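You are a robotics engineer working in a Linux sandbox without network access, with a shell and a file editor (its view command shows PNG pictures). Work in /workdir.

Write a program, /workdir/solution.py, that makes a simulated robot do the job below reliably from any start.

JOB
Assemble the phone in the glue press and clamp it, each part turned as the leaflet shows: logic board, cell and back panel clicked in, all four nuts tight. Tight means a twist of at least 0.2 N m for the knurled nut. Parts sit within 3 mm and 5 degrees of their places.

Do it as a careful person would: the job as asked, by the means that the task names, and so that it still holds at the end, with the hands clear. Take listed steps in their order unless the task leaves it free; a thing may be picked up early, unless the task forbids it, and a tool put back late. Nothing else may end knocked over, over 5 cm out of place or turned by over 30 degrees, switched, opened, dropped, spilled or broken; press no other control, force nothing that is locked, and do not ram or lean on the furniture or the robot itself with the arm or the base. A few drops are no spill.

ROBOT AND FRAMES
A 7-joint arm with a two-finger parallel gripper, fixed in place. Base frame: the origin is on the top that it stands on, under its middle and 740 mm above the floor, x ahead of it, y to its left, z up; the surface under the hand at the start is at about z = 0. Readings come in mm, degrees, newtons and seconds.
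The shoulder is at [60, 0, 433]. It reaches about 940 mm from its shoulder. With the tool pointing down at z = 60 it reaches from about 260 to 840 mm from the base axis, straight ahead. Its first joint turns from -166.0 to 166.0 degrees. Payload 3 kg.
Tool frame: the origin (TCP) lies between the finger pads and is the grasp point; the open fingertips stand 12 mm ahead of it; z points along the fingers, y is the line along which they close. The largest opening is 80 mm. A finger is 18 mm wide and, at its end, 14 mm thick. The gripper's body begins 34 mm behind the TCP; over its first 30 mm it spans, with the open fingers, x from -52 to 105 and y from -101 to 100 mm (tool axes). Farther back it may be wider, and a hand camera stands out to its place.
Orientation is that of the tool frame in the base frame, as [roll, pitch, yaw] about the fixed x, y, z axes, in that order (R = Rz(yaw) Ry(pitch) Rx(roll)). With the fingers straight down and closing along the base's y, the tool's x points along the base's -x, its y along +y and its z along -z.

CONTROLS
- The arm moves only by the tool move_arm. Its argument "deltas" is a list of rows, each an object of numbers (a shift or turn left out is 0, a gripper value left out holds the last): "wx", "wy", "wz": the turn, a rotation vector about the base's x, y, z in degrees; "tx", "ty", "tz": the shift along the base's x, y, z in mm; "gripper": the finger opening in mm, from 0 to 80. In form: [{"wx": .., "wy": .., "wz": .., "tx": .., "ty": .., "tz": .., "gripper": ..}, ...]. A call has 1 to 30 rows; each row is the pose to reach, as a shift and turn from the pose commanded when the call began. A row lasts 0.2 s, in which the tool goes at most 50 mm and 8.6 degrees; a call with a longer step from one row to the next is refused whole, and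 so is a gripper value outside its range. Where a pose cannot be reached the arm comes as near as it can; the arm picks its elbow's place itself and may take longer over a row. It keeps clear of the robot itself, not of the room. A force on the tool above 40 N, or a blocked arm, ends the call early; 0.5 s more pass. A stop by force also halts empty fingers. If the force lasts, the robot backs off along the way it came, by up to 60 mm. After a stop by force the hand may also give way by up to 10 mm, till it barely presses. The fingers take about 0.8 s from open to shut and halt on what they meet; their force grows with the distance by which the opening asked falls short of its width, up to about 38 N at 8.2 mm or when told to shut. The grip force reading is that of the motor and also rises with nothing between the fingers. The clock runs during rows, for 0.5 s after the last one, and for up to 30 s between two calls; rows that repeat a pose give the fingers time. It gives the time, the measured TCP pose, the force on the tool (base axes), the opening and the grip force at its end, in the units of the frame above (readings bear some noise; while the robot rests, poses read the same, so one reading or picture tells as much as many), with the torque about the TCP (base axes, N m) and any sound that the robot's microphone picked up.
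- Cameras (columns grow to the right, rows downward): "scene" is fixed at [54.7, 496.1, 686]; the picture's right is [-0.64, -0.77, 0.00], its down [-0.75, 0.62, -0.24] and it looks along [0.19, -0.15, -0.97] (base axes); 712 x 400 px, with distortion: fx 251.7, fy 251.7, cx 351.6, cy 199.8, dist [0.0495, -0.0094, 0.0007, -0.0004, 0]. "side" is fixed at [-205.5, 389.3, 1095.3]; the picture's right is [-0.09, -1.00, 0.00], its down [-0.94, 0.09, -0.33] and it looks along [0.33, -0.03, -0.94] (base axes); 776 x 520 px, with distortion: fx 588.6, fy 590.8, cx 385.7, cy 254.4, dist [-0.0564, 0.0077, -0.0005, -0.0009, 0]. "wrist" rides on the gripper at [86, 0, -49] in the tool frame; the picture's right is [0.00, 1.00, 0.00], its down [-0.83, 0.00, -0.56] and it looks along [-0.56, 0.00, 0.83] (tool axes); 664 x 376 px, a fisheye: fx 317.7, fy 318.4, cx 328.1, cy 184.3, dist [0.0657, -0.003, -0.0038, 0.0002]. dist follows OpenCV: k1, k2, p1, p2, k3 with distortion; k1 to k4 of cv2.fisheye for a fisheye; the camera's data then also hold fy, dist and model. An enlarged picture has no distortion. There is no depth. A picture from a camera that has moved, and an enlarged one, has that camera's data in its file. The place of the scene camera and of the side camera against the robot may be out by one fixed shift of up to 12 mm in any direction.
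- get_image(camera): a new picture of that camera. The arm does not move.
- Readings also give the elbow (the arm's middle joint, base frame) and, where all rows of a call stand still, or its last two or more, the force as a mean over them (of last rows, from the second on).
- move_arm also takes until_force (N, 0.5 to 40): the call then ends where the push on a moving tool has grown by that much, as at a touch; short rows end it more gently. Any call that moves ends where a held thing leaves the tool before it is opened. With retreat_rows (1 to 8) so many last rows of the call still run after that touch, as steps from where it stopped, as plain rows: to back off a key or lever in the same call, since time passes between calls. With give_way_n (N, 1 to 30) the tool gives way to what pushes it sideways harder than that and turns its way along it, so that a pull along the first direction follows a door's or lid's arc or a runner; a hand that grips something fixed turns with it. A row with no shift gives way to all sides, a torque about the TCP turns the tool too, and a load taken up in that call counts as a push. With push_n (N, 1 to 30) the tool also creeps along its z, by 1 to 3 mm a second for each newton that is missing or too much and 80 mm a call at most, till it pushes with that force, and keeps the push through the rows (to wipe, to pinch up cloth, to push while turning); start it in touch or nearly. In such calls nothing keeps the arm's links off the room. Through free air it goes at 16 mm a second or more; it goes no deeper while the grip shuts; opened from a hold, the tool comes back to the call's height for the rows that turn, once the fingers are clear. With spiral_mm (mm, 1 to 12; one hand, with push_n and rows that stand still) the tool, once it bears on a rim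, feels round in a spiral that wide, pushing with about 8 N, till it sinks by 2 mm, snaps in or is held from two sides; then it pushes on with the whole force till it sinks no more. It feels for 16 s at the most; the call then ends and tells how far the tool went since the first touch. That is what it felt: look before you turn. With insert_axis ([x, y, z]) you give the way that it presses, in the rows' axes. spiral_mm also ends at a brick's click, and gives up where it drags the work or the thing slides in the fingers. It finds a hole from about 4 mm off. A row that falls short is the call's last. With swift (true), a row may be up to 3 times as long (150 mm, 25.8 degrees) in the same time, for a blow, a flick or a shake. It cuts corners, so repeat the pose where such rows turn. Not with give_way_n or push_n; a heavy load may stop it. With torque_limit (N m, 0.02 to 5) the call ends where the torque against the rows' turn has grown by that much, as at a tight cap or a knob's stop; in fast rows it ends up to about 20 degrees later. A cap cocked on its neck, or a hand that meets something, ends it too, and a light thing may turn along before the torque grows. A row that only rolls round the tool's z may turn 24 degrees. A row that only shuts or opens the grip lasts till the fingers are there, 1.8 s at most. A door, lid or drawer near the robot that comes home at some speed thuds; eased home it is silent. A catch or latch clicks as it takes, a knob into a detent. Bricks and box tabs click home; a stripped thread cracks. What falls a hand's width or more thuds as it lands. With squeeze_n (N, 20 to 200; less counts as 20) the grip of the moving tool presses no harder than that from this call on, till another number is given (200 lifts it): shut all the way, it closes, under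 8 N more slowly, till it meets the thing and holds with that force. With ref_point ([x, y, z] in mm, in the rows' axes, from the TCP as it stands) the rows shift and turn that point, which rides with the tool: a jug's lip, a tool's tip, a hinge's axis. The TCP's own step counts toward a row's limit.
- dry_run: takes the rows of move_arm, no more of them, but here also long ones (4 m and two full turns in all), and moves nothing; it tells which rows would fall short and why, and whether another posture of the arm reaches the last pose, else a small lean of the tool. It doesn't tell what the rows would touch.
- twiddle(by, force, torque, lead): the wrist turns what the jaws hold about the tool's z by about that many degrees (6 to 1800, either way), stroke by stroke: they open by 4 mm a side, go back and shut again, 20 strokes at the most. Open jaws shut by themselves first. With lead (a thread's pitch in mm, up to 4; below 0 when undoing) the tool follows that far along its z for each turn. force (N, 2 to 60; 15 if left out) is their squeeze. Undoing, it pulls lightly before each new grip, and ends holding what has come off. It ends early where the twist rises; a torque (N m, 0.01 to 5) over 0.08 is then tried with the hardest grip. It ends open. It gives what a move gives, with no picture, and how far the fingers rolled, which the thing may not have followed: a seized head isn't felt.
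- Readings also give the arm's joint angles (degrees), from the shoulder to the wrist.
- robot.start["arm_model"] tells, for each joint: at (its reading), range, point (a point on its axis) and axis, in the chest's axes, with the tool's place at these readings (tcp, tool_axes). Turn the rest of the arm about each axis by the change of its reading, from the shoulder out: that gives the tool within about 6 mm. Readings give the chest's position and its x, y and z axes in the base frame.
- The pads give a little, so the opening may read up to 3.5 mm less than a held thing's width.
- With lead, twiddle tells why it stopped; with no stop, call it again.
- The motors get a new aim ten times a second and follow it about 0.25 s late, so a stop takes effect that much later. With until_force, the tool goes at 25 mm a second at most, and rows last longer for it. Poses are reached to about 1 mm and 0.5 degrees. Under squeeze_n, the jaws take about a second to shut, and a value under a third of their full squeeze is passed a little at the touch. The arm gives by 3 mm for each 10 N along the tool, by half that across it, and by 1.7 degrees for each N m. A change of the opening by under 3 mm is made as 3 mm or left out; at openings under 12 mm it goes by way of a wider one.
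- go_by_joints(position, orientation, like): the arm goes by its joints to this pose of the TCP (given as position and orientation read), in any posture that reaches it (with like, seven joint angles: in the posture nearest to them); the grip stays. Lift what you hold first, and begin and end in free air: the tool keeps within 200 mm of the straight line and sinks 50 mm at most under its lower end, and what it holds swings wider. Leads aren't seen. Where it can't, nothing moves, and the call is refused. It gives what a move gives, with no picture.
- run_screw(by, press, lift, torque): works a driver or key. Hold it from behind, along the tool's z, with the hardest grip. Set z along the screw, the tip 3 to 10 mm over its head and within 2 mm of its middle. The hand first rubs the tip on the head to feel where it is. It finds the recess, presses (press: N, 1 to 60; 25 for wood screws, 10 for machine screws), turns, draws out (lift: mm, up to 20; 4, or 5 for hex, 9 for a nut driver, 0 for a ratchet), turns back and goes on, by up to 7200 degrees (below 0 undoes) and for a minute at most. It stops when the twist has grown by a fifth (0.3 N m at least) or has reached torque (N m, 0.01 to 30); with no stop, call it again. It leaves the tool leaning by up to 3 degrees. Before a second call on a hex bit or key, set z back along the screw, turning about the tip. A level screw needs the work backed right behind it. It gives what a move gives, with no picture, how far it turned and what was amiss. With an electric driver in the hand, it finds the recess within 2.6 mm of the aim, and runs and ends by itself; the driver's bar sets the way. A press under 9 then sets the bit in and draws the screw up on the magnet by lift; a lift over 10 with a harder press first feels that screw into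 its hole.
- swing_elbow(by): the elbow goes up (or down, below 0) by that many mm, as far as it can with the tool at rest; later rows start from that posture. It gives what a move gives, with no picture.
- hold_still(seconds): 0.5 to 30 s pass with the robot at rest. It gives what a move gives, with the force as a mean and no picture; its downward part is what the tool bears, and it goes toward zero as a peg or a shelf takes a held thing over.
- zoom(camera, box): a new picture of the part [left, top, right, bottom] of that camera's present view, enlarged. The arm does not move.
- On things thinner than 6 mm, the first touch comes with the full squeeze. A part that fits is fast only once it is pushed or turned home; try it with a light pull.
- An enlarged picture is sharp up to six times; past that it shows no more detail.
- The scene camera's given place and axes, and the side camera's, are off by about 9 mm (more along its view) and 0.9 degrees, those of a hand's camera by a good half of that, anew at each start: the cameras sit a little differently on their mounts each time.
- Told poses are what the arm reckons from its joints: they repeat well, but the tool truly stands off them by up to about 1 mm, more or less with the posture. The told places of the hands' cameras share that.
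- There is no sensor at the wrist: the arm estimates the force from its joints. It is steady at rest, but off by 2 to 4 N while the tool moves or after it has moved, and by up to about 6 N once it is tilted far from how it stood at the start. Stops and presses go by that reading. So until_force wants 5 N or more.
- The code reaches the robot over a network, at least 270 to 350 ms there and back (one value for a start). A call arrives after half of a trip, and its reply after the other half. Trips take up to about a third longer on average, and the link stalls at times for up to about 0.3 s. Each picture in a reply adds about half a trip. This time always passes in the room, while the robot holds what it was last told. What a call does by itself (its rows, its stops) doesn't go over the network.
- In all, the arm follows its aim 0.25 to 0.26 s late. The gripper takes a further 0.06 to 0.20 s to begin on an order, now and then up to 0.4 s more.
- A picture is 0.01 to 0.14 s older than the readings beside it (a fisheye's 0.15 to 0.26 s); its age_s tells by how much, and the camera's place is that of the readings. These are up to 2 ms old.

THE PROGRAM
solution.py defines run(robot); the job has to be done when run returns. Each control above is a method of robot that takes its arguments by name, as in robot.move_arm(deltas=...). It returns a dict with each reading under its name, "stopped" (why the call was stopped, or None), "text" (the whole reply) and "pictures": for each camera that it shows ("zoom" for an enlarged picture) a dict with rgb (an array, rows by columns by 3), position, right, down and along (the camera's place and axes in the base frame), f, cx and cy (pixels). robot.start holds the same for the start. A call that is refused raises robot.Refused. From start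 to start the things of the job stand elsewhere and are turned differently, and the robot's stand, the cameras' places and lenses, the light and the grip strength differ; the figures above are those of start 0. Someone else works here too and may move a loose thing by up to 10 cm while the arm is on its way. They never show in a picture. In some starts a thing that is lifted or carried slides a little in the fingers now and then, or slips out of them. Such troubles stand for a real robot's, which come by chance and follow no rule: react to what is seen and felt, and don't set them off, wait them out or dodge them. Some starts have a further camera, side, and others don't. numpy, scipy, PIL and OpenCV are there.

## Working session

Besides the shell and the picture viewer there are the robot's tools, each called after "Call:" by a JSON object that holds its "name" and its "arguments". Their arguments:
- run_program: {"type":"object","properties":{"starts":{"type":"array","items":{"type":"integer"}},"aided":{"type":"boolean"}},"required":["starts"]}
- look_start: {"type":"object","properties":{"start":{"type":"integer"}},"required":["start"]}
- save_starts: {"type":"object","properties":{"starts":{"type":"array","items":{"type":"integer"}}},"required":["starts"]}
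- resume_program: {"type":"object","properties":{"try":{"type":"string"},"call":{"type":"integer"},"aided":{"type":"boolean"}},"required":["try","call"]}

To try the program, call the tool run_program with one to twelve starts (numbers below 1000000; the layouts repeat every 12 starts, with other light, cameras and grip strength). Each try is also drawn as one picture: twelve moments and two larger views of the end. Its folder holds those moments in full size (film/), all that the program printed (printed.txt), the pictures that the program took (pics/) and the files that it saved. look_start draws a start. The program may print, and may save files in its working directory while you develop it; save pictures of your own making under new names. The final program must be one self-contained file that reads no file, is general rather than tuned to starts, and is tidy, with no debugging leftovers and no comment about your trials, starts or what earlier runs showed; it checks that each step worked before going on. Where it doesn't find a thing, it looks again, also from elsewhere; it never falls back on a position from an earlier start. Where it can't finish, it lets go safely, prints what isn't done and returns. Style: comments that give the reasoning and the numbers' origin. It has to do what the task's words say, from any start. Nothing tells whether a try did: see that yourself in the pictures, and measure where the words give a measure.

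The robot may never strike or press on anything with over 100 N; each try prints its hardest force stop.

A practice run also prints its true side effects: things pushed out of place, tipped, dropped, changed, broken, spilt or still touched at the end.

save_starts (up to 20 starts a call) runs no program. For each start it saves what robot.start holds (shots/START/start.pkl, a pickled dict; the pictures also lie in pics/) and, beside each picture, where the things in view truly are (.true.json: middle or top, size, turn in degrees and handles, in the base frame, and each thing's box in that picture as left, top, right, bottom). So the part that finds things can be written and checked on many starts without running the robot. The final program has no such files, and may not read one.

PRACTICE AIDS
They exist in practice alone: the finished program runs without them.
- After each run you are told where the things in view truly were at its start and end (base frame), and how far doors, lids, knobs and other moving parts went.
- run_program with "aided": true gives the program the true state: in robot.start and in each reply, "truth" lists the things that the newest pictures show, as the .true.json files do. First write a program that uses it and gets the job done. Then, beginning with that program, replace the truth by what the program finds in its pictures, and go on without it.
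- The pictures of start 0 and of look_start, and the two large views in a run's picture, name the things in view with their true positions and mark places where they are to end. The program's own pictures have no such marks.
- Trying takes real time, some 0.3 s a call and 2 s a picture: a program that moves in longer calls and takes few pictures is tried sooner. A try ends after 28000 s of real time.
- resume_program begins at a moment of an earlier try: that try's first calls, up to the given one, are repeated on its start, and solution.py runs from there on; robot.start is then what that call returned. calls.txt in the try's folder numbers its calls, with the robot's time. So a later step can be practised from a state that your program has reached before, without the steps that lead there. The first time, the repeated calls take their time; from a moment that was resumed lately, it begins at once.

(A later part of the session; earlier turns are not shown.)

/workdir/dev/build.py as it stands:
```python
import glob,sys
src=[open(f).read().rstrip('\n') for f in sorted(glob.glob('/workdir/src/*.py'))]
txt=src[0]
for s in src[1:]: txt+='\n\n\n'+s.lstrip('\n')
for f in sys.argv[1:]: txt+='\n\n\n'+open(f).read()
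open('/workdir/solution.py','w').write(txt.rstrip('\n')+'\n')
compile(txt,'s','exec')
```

View /workdir/v/a.png

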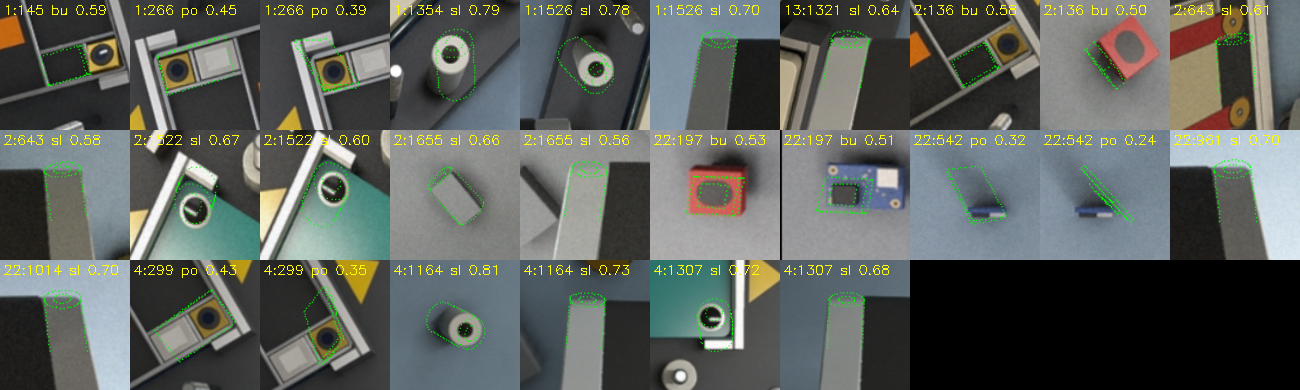

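```bash
cd /workdir && python3 dev/build.py && wc -l src/* solution.py && cat src/a_geom.py src/b_shape.py
```

```text
    70 src/a_geom.py
   231 src/b_shape.py
    78 src/c_fit.py
   150 src/d_things.py
   131 src/e_arm.py
   240 src/f_find.py
   184 src/g_room.py
   140 src/h_pilot.py
   268 src/i_plan.py
   222 src/j_scout.py
   330 src/k_hands.py
    87 src/l_job.py
  2153 solution.py
  4284 total
from collections import namedtuple
from functools import lru_cache

import cv2
import numpy as np
from scipy import fft
from scipy.optimize import least_squares
from scipy.sparse.csgraph import dijkstra
from scipy.spatial.transform import Rotation

# ----------------------------------------------------------------------------
# Poses are 4 x 4 matrices; lengths are in mm and angles in degrees.
# ----------------------------------------------------------------------------

UP = np.array([0.0, 0.0, 1.0])


def pose(x=0.0, y=0.0, z=0.0, yaw=0.0):
    c, s = np.cos(np.radians(yaw)), np.sin(np.radians(yaw))
    return np.array([[c, -s, 0, x], [s, c, 0, y], [0, 0, 1, z], [0, 0, 0, 1.0]])


def twist(shift=(0, 0, 0), turn=(0, 0, 0)):
    """The pose made of a shift and a rotation vector."""
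    m = np.eye(4)
    m[:3, :3] = cv2.Rodrigues(np.radians(np.asarray(turn, float)))[0]
    m[:3, 3] = shift
    return m


def inv(m):
    out = np.eye(4)
    out[:3, :3] = m[:3, :3].T
    out[:3, 3] = -m[:3, :3].T @ m[:3, 3]
    return out


def apply(m, points):
    return np.asarray(points, float) @ m[:3, :3].T + m[:3, 3]


def turn_between(a, b):
    """The rotation vector, in base axes, that turns pose a into pose b."""
    return Rotation.from_matrix(b[:3, :3] @ a[:3, :3].T).as_rotvec(degrees=True)


def shifted(m, shift):
    out = m.copy()
    out[:3, 3] += shift
    return out


def yaw_of(m):
    return float(np.degrees(np.arctan2(m[1, 0] - m[0, 1], m[0, 0] + m[1, 1])))


def tilt_of(m):
    return float(np.degrees(np.arccos(np.clip(m[2, 2], -1, 1))))


def wrap(angle, period=360.0):
    return (angle + period / 2) % period - period / 2


def unit(v):
    return v / np.maximum(np.linalg.norm(v, axis=-1, keepdims=True), 1e-9)


def norm(v):
    return float(np.linalg.norm(v))
# ----------------------------------------------------------------------------
# Shapes: what a thing's edges are, and which of them an eye can see.
# ----------------------------------------------------------------------------


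def rect(sx, sy, x=0.0, y=0.0, r=0.0):
    """A rectangle's outline, counter-clockwise, with corners rounded by r."""
    arc = np.radians([0, 30, 60, 90] if r else [0])
    return np.array([(x + i * (sx / 2 - r) + r * np.cos(a + k * np.pi / 2),
                      y + j * (sy / 2 - r) + r * np.sin(a + k * np.pi / 2))
                     for k, (i, j) in enumerate([(1, 1), (-1, 1), (-1, -1), (1, -1)]) for a in arc])


def circle(d, x=0.0, y=0.0, n=24):
    a = np.arange(n) * 2 * np.pi / n
    r = d / 2 * (1 + (np.pi / n) ** 2 / 3)      # the polygon then has the circle's mean radius
    return np.c_[x + r * np.cos(a), y + r * np.sin(a)]


def at_height(outline, z):
    return np.c_[outline, np.full(len(outline), float(z))]


def skin(low, high, step):
    """Points all over the faces of a box."""
    ticks = [np.linspace(a, b, int((b - a) / step) + 2) for a, b in zip(low, high)]
    points = np.stack(np.meshgrid(*ticks), -1).reshape(-1, 3)
    return points[((points == low) | (points == high)).any(1)]


class Shape:
    """Upright convex prisms, and lines drawn on their faces."""

    def __init__(self):
        self.edges = []     # start, end, the two faces' normals, 1 if seen only as an outline
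        self.solids = []    # planes (normal, offset) that bound each prism
        self.corners = []   # each prism's corners
        self.boxes = np.zeros((0, 2, 3))    # their least and greatest coordinates

    def line(self, outline, z, closed=True, facing=1.0):
        p = at_height(np.asarray(outline, float), z)
        for a, b in zip(p, np.roll(p, -1, 0) if closed else p[1:]):
            self.edges.append(np.r_[a, b, UP * facing, UP * facing, 0])
        return self

    def prism(self, outline, z0, z1, show="top side foot"):
        low, high = at_height(outline, z0), at_height(outline, z1)
        along = np.roll(low, -1, 0) - low
        out = unit(np.cross(along, UP))
        for k in range(len(low)):
            j = (k + 1) % len(low)
            if "top" in show:
                self.edges.append(np.r_[high[k], high[j], UP, out[k], 0])
            if "foot" in show:
                self.edges.append(np.r_[low[k], low[j], -UP, out[k], 0])
            if "side" in show:
                self.edges.append(np.r_[low[k], high[k], out[k - 1], out[k], len(low) > 4])
        planes = np.vstack([np.c_[out, (out * low).sum(1)], [0, 0, 1, z1], [0, 0, -1, -z0]])
        return self._solid(planes, np.vstack([low, high]))

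    def _solid(self, planes, corners):
        self.solids.append(planes)
        self.corners.append(corners)
        self.boxes = np.vstack([self.boxes, [[corners.min(0), corners.max(0)]]])
        return self

    def add(self, other, place=np.eye(4), edges=True):
        """Take in another shape, either whole or only as something that hides."""
        for s, corners in zip(other.solids, other.corners):
            n = s[:, :3] @ place[:3, :3].T
            self._solid(np.c_[n, s[:, 3] + n @ place[:3, 3]], apply(place, corners))
        if edges:
            e, turn = np.array(other.edges), place[:3, :3].T
            self.edges += list(np.c_[apply(place, e[:, :3]), apply(place, e[:, 3:6]),
                                     e[:, 6:9] @ turn, e[:, 9:12] @ turn, e[:, 12]])
        return self

    @property
    def length(self):
        e = np.array(self.edges)
        return np.linalg.norm(e[:, 3:6] - e[:, :3], axis=1).sum()

    def _near(self, points, reach):
        """The solids whose boxes come within that reach of the points' box."""
        low, high = points.min(0) - reach, points.max(0) + reach
        return [self.solids[k] for k in np.flatnonzero(((self.boxes[:, 0] < high) & (self.boxes[:, 1] > low)).all(1))]

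    def distance(self, points, most=15.0):
        """How far each point lies outside the solids, up to `most` (less than the true distance near corners)."""
        least = np.full(len(points), most)
        for s in self._near(points, most):
            least = np.minimum(least, (s[:, :3] @ points.T - s[:, 3:]).max(0))
        return least

    def heights(self, points):
        """The level of the highest solid at each point's x and y, or the table's."""
        tops = np.zeros(len(points))
        for s in self._near(points, (0, 0, 2000)):
            rise = np.where(np.abs(s[:, 2]) < 1e-9, 1e-9, s[:, 2])
            z = (s[:, 3] - points[:, :2] @ s[:, :2].T) / rise
            top = z[:, rise > 0].min(1)
            tops = np.maximum(tops, top * (top > z[:, rise < 0].max(1)))
        return tops

    def hides(self, points, eye):
        hidden = np.zeros(len(points), bool)
        for s in self._near(np.vstack([points, eye]), 0):
            # Clip each line of sight by the solid, shrunk so that an edge does not hide itself.
            depth = points @ s[:, :3].T - s[:, 3] + 0.05
            rate = (eye - points) @ s[:, :3].T
            t = -depth / np.where(np.abs(rate) < 1e-9, 1e-9, rate)
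            hidden |= np.where(rate < 0, t, 0).max(1).clip(0) < np.where(rate >= 0, t, 1).min(1).clip(None, 1)
        return hidden

    def pick(self, eye, step):
        """Spots on the edges that the eye sees, as edge numbers and fractions of their lengths."""
        e = np.array(self.edges)
        to_eye = eye - (e[:, :3] + e[:, 3:6]) / 2
        first, second = (to_eye * e[:, 6:9]).sum(1) > 0, (to_eye * e[:, 9:12]).sum(1) > 0
        length = np.linalg.norm(e[:, 3:6] - e[:, :3], axis=1) * np.where(e[:, 12], first ^ second, first | second)
        ends = np.cumsum(length)
        spots = np.arange(step / 2, ends[-1], step)
        k = np.searchsorted(ends, spots)
        part = 1 - (ends[k] - spots) / length[k]
        keep = ~self.hides(self.spots(k, part)[0], eye)
        return k[keep], part[keep]

    def spots(self, k, part):
        e = np.array(self.edges)[k]
        along = e[:, 3:6] - e[:, :3]
        return e[:, :3] + along * part[:, None], unit(along)

    def seen(self, eye, step):
        """Points and directions of the visible edges."""
        return self.spots(*self.pick(eye, step))


# ----------------------------------------------------------------------------
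# Pictures, and fitting shapes to their edges.
# ----------------------------------------------------------------------------


def sample(image, uv):
    """The picture's values at any array of pixel places."""
    flat = uv.reshape(-1, 2).astype(np.float32)
    rows = -(-len(flat) // 1024) or 1           # cv2.remap takes under 32768 places a side
    grid = np.zeros((rows * 1024, 2), np.float32)
    grid[:len(flat)] = flat
    got = cv2.remap(image, grid.reshape(rows, 1024, 2), None, cv2.INTER_LINEAR, borderMode=cv2.BORDER_REPLICATE)
    return got.reshape(rows * 1024, -1)[:len(flat)].reshape(uv.shape[:-1] + image.shape[2:])


class View:
    """A picture with its camera. `fix` corrects the camera's told place, in its own axes."""

    def __init__(self, picture, fix=np.eye(4), hand=None):
        self.rgb = np.asarray(picture["rgb"])
        self.told = np.eye(4)
        axes = np.c_[picture["right"], picture["down"], picture["along"]]
        self.told[:3, :3] = Rotation.from_matrix(axes).as_matrix()
        self.told[:3, 3] = picture["position"]
        self.camera = self.told @ fix
        self.f = np.array([picture["f"], picture.get("fy", picture["f"])])
        self.centre = np.array([picture["cx"], picture["cy"]])
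        self.model, self.dist = picture.get("model"), picture.get("dist")
        self.size = np.array(self.rgb.shape[1::-1])
        self.hand = hand or Shape()         # the fingers and what they hold

    @property
    def eye(self):
        return self.camera[:3, 3]

    def project(self, points):
        c = apply(inv(self.camera), points)
        xy = c[..., :2] / np.maximum(c[..., 2:], 1e-3)
        r = np.linalg.norm(xy, axis=-1, keepdims=True) + 1e-9
        if self.model == "fisheye":
            t, k = np.arctan(r), self.dist
            xy = xy / r * t * (1 + k[0] * t ** 2 + k[1] * t ** 4 + k[2] * t ** 6 + k[3] * t ** 8)
        elif self.model:
            k1, k2, p1, p2, k3 = self.dist
            r2, x, y = np.minimum(r, 2.2) ** 2, xy[..., :1], xy[..., 1:]    # the series folds back far out
            xy = xy * (1 + k1 * r2 + k2 * r2 ** 2 + k3 * r2 ** 3) + (r < 2.2) * np.concatenate(
                [2 * p1 * x * y + p2 * (r2 + 2 * x * x), p1 * (r2 + 2 * y * y) + 2 * p2 * x * y], -1)
        return xy * self.f + self.centre

    def inside(self, uv, margin=2):
        return ((uv >= margin) & (uv <= self.size - 1 - margin)).all(-1)

    def shows(self, points, screen=None, margin=2):
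        seen = self.inside(self.project(points), margin) & ~self.hand.hides(points, self.eye)
        return seen if screen is None else seen & ~screen.hides(points, self.eye)

    def scale(self, point):
        """Pixels to a millimetre at that point."""
        return self.f[0] / norm(point - self.eye)

    def field(self):
        """The middle and the width of a square on the table that takes in an undistorted picture."""
        rays = np.c_[(rect(*self.size) + self.size / 2 - self.centre) / self.f, np.ones(4)] @ self.camera[:3, :3].T
        rays = unit(rays)
        corners = self.eye[:2] + rays[:, :2] * self.eye[2] / np.maximum(-rays[:, 2:], 0.6)
        return (corners.max(0) + corners.min(0)) / 2, np.ptp(corners, axis=0).max()

    @lru_cache(maxsize=10)
    def tones(self, blur):
        """Log colours: in them an edge is as strong in shade as in light."""
        return np.log(cv2.GaussianBlur(self.rgb.astype(np.float32), (0, 0), blur) + 40)

    def normals(self, points, directions):
        uv = self.project(points)
        along = unit(self.project(points + 0.2 * directions) - uv)
        return uv, np.stack([-along[..., 1], along[..., 0]], -1)

    def find_edges(self, points, directions, reach):
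        """For each edge point, the likeliest edge within `reach` pixels across it: place, normal, weight."""
        uv, n = self.normals(points, directions)
        blur = 0.8 if reach < 5 else 1.4
        steps = np.arange(-np.ceil(reach) - 1, np.ceil(reach) + 1.1, 0.5)
        side = np.stack([n[:, 1], -n[:, 0]], -1)
        lanes = sum(sample(self.tones(blur), (uv + k * side)[:, None] + steps[:, None] * n[:, None])
                    for k in (-1.5, 0, 1.5)) / 3
        slope = np.linalg.norm(lanes[:, 2:] - lanes[:, :-2], axis=2) * blur
        left, mid, right = slope[:, :-2], slope[:, 1:-1], slope[:, 2:]
        # Of the clear peaks, prefer the near one: a thin part shows two edges side by side.
        worth = mid / (mid + 0.03) * ((mid >= left) & (mid > right)) / (1 + (steps[2:-2] / reach) ** 2 * 1.5)
        rows, k = np.arange(len(uv)), worth.argmax(1)
        a, b, c = left[rows, k], mid[rows, k], right[rows, k]
        offset = steps[2:-2][k] + 0.25 * (a - c) / np.minimum(a - 2 * b + c, -1e-9)
        weight = (b / (b + 0.03)) ** 2 * (worth[rows, k] > 0) * self.inside(uv, reach + 2)
        return uv + n * np.where(weight > 0, offset, 0)[:, None], n, weight
```

```bash
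cd /workdir && cat src/c_fit.py src/d_things.py
```

```text
def descend(shape, guess, views, spread, reaches, screen, start):
    """From `start`, find the edges within each reach in turn, and move the shape onto them by least squares."""
    # Each picture's told place is steady to about 0.1 mm, so the views may shift against each other by that.
    prior = np.r_[spread[:3], np.radians(spread[3:]), np.full(3 * len(views), 0.12)]
    x = np.r_[apply(inv(guess), start[:3, 3]), np.radians(turn_between(np.eye(4), inv(guess) @ start)),
              np.zeros(3 * len(views))]
    own = x[6:].reshape(-1, 3)
    place, support = start, 0.0
    for reach in reaches:
        found = []
        for view, off in zip(views, own):
            scale = view.scale(place[:3, 3])
            points, along = shape.seen(apply(inv(place), view.eye), max(shape.length / 900, 3 / scale))
            keep = view.shows(apply(place, points), screen, 6)
            points, along, pixels = points[keep], along[keep] @ place[:3, :3].T, max(2.5, reach * scale)
            found.append((points, pixels) + view.find_edges(apply(place, points) + off, along, pixels))
        if sum(len(f[0]) for f in found) < 12:
            return place, 0.0
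        for _ in range(3):
            normal, pull, hits = np.diag(prior ** -2.0), -x / prior ** 2, []
            for k, (view, (points, pixels, uv, n, weight)) in enumerate(zip(views, found)):
                p = apply(place, points) + own[k]
                seen = view.project(p)
                miss = ((uv - seen) * n).sum(1)
                g = np.stack([((view.project(p + 0.01 * e) - seen) * n).sum(1) / 0.01 for e in np.eye(3)], 1)
                rows = np.zeros((len(p), len(x)))
                rows[:, :6] = np.c_[g @ guess[:3, :3], np.cross(p - place[:3, 3], g) @ guess[:3, :3]]
                rows[:, 6 + 3 * k:9 + 3 * k] = g
                # An edge is found to 0.4 px and known to 0.05 mm; neighbours err alike, so 40 count at most.
                noise = 0.4 ** 2 + (0.05 * view.scale(place[:3, 3])) ** 2
                w = weight / (1 + (4 * miss / pixels) ** 2) / noise / max(1, len(p) / 40)
                normal += rows.T @ (rows * w[:, None])
                pull += rows.T @ (w * miss)
                hits.append(np.minimum(1, 2 * weight) * (miss ** 2 < 6 * noise))
            x += np.linalg.solve(normal, pull)
            place = guess @ twist(x[:3], np.degrees(x[3:6]))
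            support = float(np.concatenate(hits).mean())
    return place, support


def fit(shape, guess, views, spread, screen=None, enough=0.8, tries=8):
    """The pose at which the shape's edges lie on those in the pictures, and the share of them that do.

    spread: how far off the guess may be, as standard deviations along and about its own axes.
    screen: a shape, in the base frame, that hides parts of this one; each view brings its own fingers.
    Edges that run side by side can trap the fit, so it starts anew nearby till the share is enough.
    """
    spread, dice = np.array(spread, float), np.random.default_rng(0)
    reaches = [r for r in (6, 4, 3, 2) if r <= 1.5 * spread[:3].max()] + [1.5, 1, 0.6, 0.4]
    best = descend(shape, guess, views, spread, reaches, screen, guess)
    for k in range(tries - 1):
        if best[1] >= enough:
            break
        # By turns: anywhere about the best pose, or nearer or farther along the line of sight.
        jolt = dice.normal(size=6) * spread * 0.6
        if k % 2 == 0:
            sight = unit(apply(inv(best[0]), views[0].eye))
            jolt = np.r_[sight / norm(sight / spread[:3]) * (0.8 if k % 4 else -0.8), 0, 0, 0]
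        start = (best[0] if k < 4 else guess) @ twist(jolt[:3], jolt[3:])
        best = max(best, descend(shape, guess, views, spread, reaches[len(reaches) > 5:], screen, start),
                   key=lambda found: found[1])
    return best


def calibrate(views, places):
    """The camera's error on its mount, and the press's pose, from where the press seemed to be in each view."""
    corners = at_height(rect(150, 100), 20)
    seen = [apply(inv(view.camera) @ place, corners) for view, place in zip(views, places)]
    first = pose(*places[0][:2, 3], 0, yaw_of(places[0]))

    def misses(x):
        press = apply(first @ twist(x[6:9], x[9:]), corners)
        apart = [apply(view.told @ twist(x[:3], x[3:6]), s) - press for view, s in zip(views, seen)]
        # The mount is off by some 5 mm and 0.5 degrees, and the press stands level on the table.
        return np.r_[np.ravel(apart) / 0.5, x / (5, 5, 5, 0.5, 0.5, 0.5, 50, 50, 0.5, 0.1, 0.1, 10)]

    best = least_squares(misses, np.zeros(12), loss="soft_l1")
    return twist(best.x[:3], best.x[3:6]), first @ twist(best.x[6:9], best.x[9:]), np.abs(best.fun[:-12]).max() * 0.5
# ----------------------------------------------------------------------------
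# The things. Their sizes are measured from close pictures. Each has its origin in
# the middle of its underside, and its axes are those of the press once it is built
# in: x along the phone, away from the arrow.
# ----------------------------------------------------------------------------

CORNERS = [(-1, 1), (1, -1), (-1, -1), (1, 1)]      # crosswise, the order in which one tightens a clamp
STUDS = [(38 * i, 47 * j) for i, j in CORNERS]
BASE_TOP, PAD_TOP, GUIDE_TOP, STUD_TOP = 12.0, 15.0, 30.4, 58.6
FLOOR, RIM = PAD_TOP + 3.0, PAD_TOP + 8.0           # of the chassis in the press
TRAY_TOP, RAIL_TOP = 8.0, 16.0                      # the parts are laid out on rails, on two trays


def block(sx, sy, height, r=0.0):
    return Shape().prism(rect(sx, sy, r=r), 0, height)


def press_shape():
    s = Shape().prism(rect(189.4, 129.4), 0, BASE_TOP, "top").prism(rect(124, 58), BASE_TOP, PAD_TOP, "top")
    s.line([(-72.5, -12.4), (-72.5, 12.4), (-89.8, 0)], BASE_TOP)
    bevel = GUIDE_TOP - 1.6                         # the guides lead in by 1.5 mm
    for i in (1, -1):
        s.prism(rect(3.7, 69.2, i * 65.8), BASE_TOP, GUIDE_TOP, "top")
        s.prism(rect(5.2, 69.2, i * 65), BASE_TOP, bevel, "")
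        s.line([(i * 62.4, -29.4), (i * 62.4, 29.4)], bevel, False)
    for i, j in CORNERS:
        s.prism(rect(12.1, 3.7, i * 56.35, j * 32.75), BASE_TOP, GUIDE_TOP, "")
        s.line(np.array([(62.4, 34.6), (50.3, 34.6), (50.3, 30.9), (62.4, 30.9)]) * (i, j), GUIDE_TOP, False)
        s.prism(rect(12.1, 5.2, i * 56.35, j * 32), BASE_TOP, bevel, "")
        s.line([(i * 62.4, j * 29.4), (i * 50.3, j * 29.4)], bevel, False)
        s.line(circle(7.6, 86 * i, 56 * j, 12), BASE_TOP + 1.5)
    for x, y in STUDS:
        s.prism(circle(6, x, y, 12), BASE_TOP, 35.7, "").prism(circle(6, x, y, 12), 35.7, STUD_TOP - 1, "side foot")
        s.line(circle(4, x, y, 12), STUD_TOP)
    return s


def chassis_shape():
    s = Shape().prism(rect(124, 58, r=4), 0, 3, "foot").line(rect(124, 58, r=4), 8).line(rect(120, 54), 8)
    for i in (1, -1):
        s.prism(rect(2, 54, i * 61), 3, 8, "").prism(rect(120, 2, 0, i * 28), 3, 8, "")
    for rib in (rect(1.5, 54, -25.25), rect(1.5, 54, 40.85), rect(34, 1.5, -43, 12.25),
                rect(18.4, 1.5, 50.8, -5.25), rect(1.5, 14, -45.3, 20)):
        s.prism(rib, 3, 5.3, "top")
    return s.line(rect(56.5, 12.2, 8), 3)


def board_shape(sx, sy, hole, chips):
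    s = block(sx, sy, 2.1)
    for outline, top in chips:
        s.prism(outline, 2.1, top)
    for i, j in CORNERS:
        s.line(circle(3.5, hole[0] * i, hole[1] * j, 12), 2.1)
    return s


class Kind:
    """What is known of a kind of thing.

    paint: patches (outline, colour) of its top, the most telling one first.
    under: the colour of its other faces.
    period: the turn after which it looks the same again; 0 for a round thing.
    bites: how far below its top the fingertips may take it, the best first. A board is taken under its chips.
    ups: the directions in it that may point up once it is built in.
    chips: where else it can be taken, each as the fingers' yaw, x, y and the width between them.
    """

    def __init__(self, name, shape, paint, under, period, bites=(), count=1, ups=(UP,), chips=()):
        self.name, self.shape, self.paint, self.under = name, shape, paint, under
        self.period, self.bites, self.count, self.ups, self.chips = period, bites, count, np.array(ups), chips
        corners = np.array(shape.edges)[:, :6].reshape(-1, 3)
        self.size = np.r_[2 * corners[:, :2].max(0), corners[:, 2].max()]
        self.radius = np.hypot(*corners[:, :2].T).max()
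        self.top = self.size[2]
        self.middle = UP * self.top / 2
        outline = rect(*self.size[:2]) if period else circle(self.size[0], n=12)
        self.solid = shape if chips else Shape().prism(outline, 0, self.top)        # what the fingers keep clear of
        self.skin = skin(self.size * (-0.5, -0.5, 0), self.size * (0.5, 0.5, 1), 5)

    def turned(self, place, turn):
        """The pose after a turn, given in base axes, about the thing's middle."""
        middle = apply(place, self.middle)
        return twist(middle, turn) @ twist(-middle) @ place

    def levelled(self, place):
        """The nearest pose that has a face of its box down."""
        up = place[2, :3]
        face = np.eye(3)[np.abs(up).argmax()] * np.sign(up)
        if not self.period and abs(up[2]) < 0.5 ** 0.5:
            face = unit(up * (1, 1, 0))
        axis = np.cross(place[:3, :3] @ face, UP)
        return self.turned(place, unit(axis) * np.degrees(np.arcsin(norm(axis))))

    def lowest(self, place):
        if self.period:
            return apply(place, self.skin)[:, 2].min()
        return place[2, 3] + min(0, self.top * place[2, 2]) - self.radius * norm(place[2, :2])


# Colours as the wrist camera shows them in plain light; only hue and saturation are used.
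GREY, BLUE, GREEN, TEAL = (128, 128, 128), (55, 85, 135), (60, 105, 75), (58, 150, 143)
RED, ORANGE, YELLOW, BEIGE = (170, 62, 56), (215, 135, 70), (160, 130, 60), (170, 163, 137)

PRESS = Kind("press", press_shape(),
             [(rect(110, 44), BLUE), (rect(5, 8, -77), YELLOW), (rect(12, 90, 81), GREY)], GREY, 360)
PRESS.top = PAD_TOP - 1         # it is known by its base and pad, not by its studs
CHASSIS = Kind("chassis", chassis_shape(),
               [(rect(50, 8, 8), ORANGE), (rect(50, 12, 8, 17), GREY), (rect(50, 12, 8, -17), GREY)], GREY, 360, (5, 3))
CHASSIS.solid = CHASSIS.shape   # the fingers may reach into it
CAMERA = Kind("camera", block(12.8, 12.8, 3.7).prism(circle(10), 3.7, 4.9).line(circle(5.4), 4.9),
              [(rect(1.5, 1.5, 4.9 * i, 4.9 * j), YELLOW) for i, j in CORNERS] + [(rect(6, 6), GREY)],
              YELLOW, 90, (3.5, 2.5))
BUZZER = Kind("buzzer", block(17.2, 12.8, 4.4).line(rect(10, 8), 4.5), [(rect(15, 11), GREY)], GREY, 180, (2.8, 1.8))
SPEAKER = Kind("speaker", block(17.1, 19.8, 4.6).line(rect(10.4, 14.2, r=5.15), 4.6),
               [(rect(1.5, 17, 7 * i), RED) for i in (1, -1)] + [(rect(6, 8), GREY)], RED, 180, (3, 2))
PORT = Kind("port board",
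            board_shape(17.1, 30.3, (6.1, 12.4), [(rect(8, 10, -3, 7), 4.2), (rect(7, 8, 3.5, -10), 3.8)]),
            [(rect(5, 14, 5, 3), BLUE), (rect(5, 10, -4.5, -5), BLUE), (rect(5, 7, -3, 7), GREY),
             (rect(4, 5, 3.5, -10), GREY)], BLUE, 360, (4.1, 3.6), chips=[(90, -3, 7, 8), (0, 0.5, -1, 26)])
LOGIC = Kind("logic board",
             board_shape(32.8, 37.3, (14, 16), [(rect(15.2, 24, -7.2, -4), 4), (rect(8.6, 20, 9.6, 6), 4.35)]),
             [(rect(12, 6, -4, 14), GREEN), (rect(8, 8, 7, -11), GREEN), (rect(12, 20, -7.2, -4), GREY),
              (rect(5, 16, 9.6, 6), ORANGE)], GREEN, 360, (4.2, 3.7), chips=[(90, -0.45, 2, 28.7), (0, -7.2, -4, 24)])
CELL = Kind("cell", block(63.4, 52.8, 4.5).line([(-25.4, -26.4), (-25.4, 26.4)], 4.5, False),
            [(rect(3, 46, -28.5), YELLOW), (rect(50, 46, 3), GREY)], GREY, 360, (2.8, 1.8))
PANEL = Kind("back panel", block(124, 58, 1.5, 4).line(circle(13, -53.3, 20), 1.5).line(circle(9.5, -53.3, 20), 1.5),
             [(rect(86, 50), TEAL), (rect(5, 5, 53.3, -20), TEAL), (rect(5, 5, -53.3, 20), GREY)],
             TEAL, 360, (3.5, 2, 0.9))
PLATE = Kind("pressure plate", Shape().prism(rect(123, 57, r=4), 0, 3, "foot").prism(rect(123, 57, r=4), 3, 10),
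             [(rect(112, 48), BEIGE)], GREY, 180, (7, 4))
SLEEVE = Kind("sleeve", Shape().prism(circle(15), 0, 22.5, "side foot").line(circle(14), 23).line(circle(7.2), 23)
              .line(circle(7.2), 0, facing=-1), [(rect(9, 9), GREY)], GREY, 0, (10, 6), 4, (UP, -UP))
BAR = Kind("bar", block(20, 118, 10, 3).line(circle(7.2, 0, 47), 10).line(circle(7.2, 0, -47), 10),
           [(rect(14, 80), RED)], RED, 180, (6.5, 4), 2, (UP, -UP))
NUT = Kind("nut", Shape().prism(circle(14), 0, 5, "side foot").prism(circle(25.5), 5, 12, "side foot")
           .line(circle(22.9), 13).line(circle(6.5), 13).line(circle(6.5), 0, facing=-1),
           [(rect(4, 12, 7 * i), YELLOW) for i in (1, -1)], YELLOW, 0, (4.2, 3), 4)
# The most telling looks first: a plain grey thing is easily seen in a detail of another.
KINDS = [PANEL, CHASSIS, PLATE, CELL, BAR, LOGIC, PORT, SPEAKER, CAMERA, NUT, SLEEVE, BUZZER]

# The leaflet's steps: each kind with its seat in the press. A nut slides on till its thread takes, 6.9 mm down.
STEPS = ([(CHASSIS, pose(0, 0, PAD_TOP)),
          (CAMERA, pose(-53, 20, FLOOR)), (BUZZER, pose(-35.25, 20, FLOOR)),
          (SPEAKER, pose(50.8, -16.5, FLOOR)), (PORT, pose(50.8, 11.25, FLOOR)),
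          (LOGIC, pose(-43, -7.75, FLOOR)), (CELL, pose(7.8, 0, FLOOR)),
          (PANEL, pose(0, 0, RIM + 0.4)), (PLATE, pose(0, 0, RIM + 2))]
         + [(SLEEVE, pose(x, y, BASE_TOP)) for x, y in STUDS]
         + [(BAR, pose(x, 0, BASE_TOP + SLEEVE.top)) for x in (-38, 38)]
         + [(NUT, pose(x, y, STUD_TOP - 6.9)) for x, y in STUDS])
LOOSE_FITS, CLICK_FITS = (CAMERA, BUZZER, SPEAKER, PORT), (LOGIC, CELL, PANEL)
```

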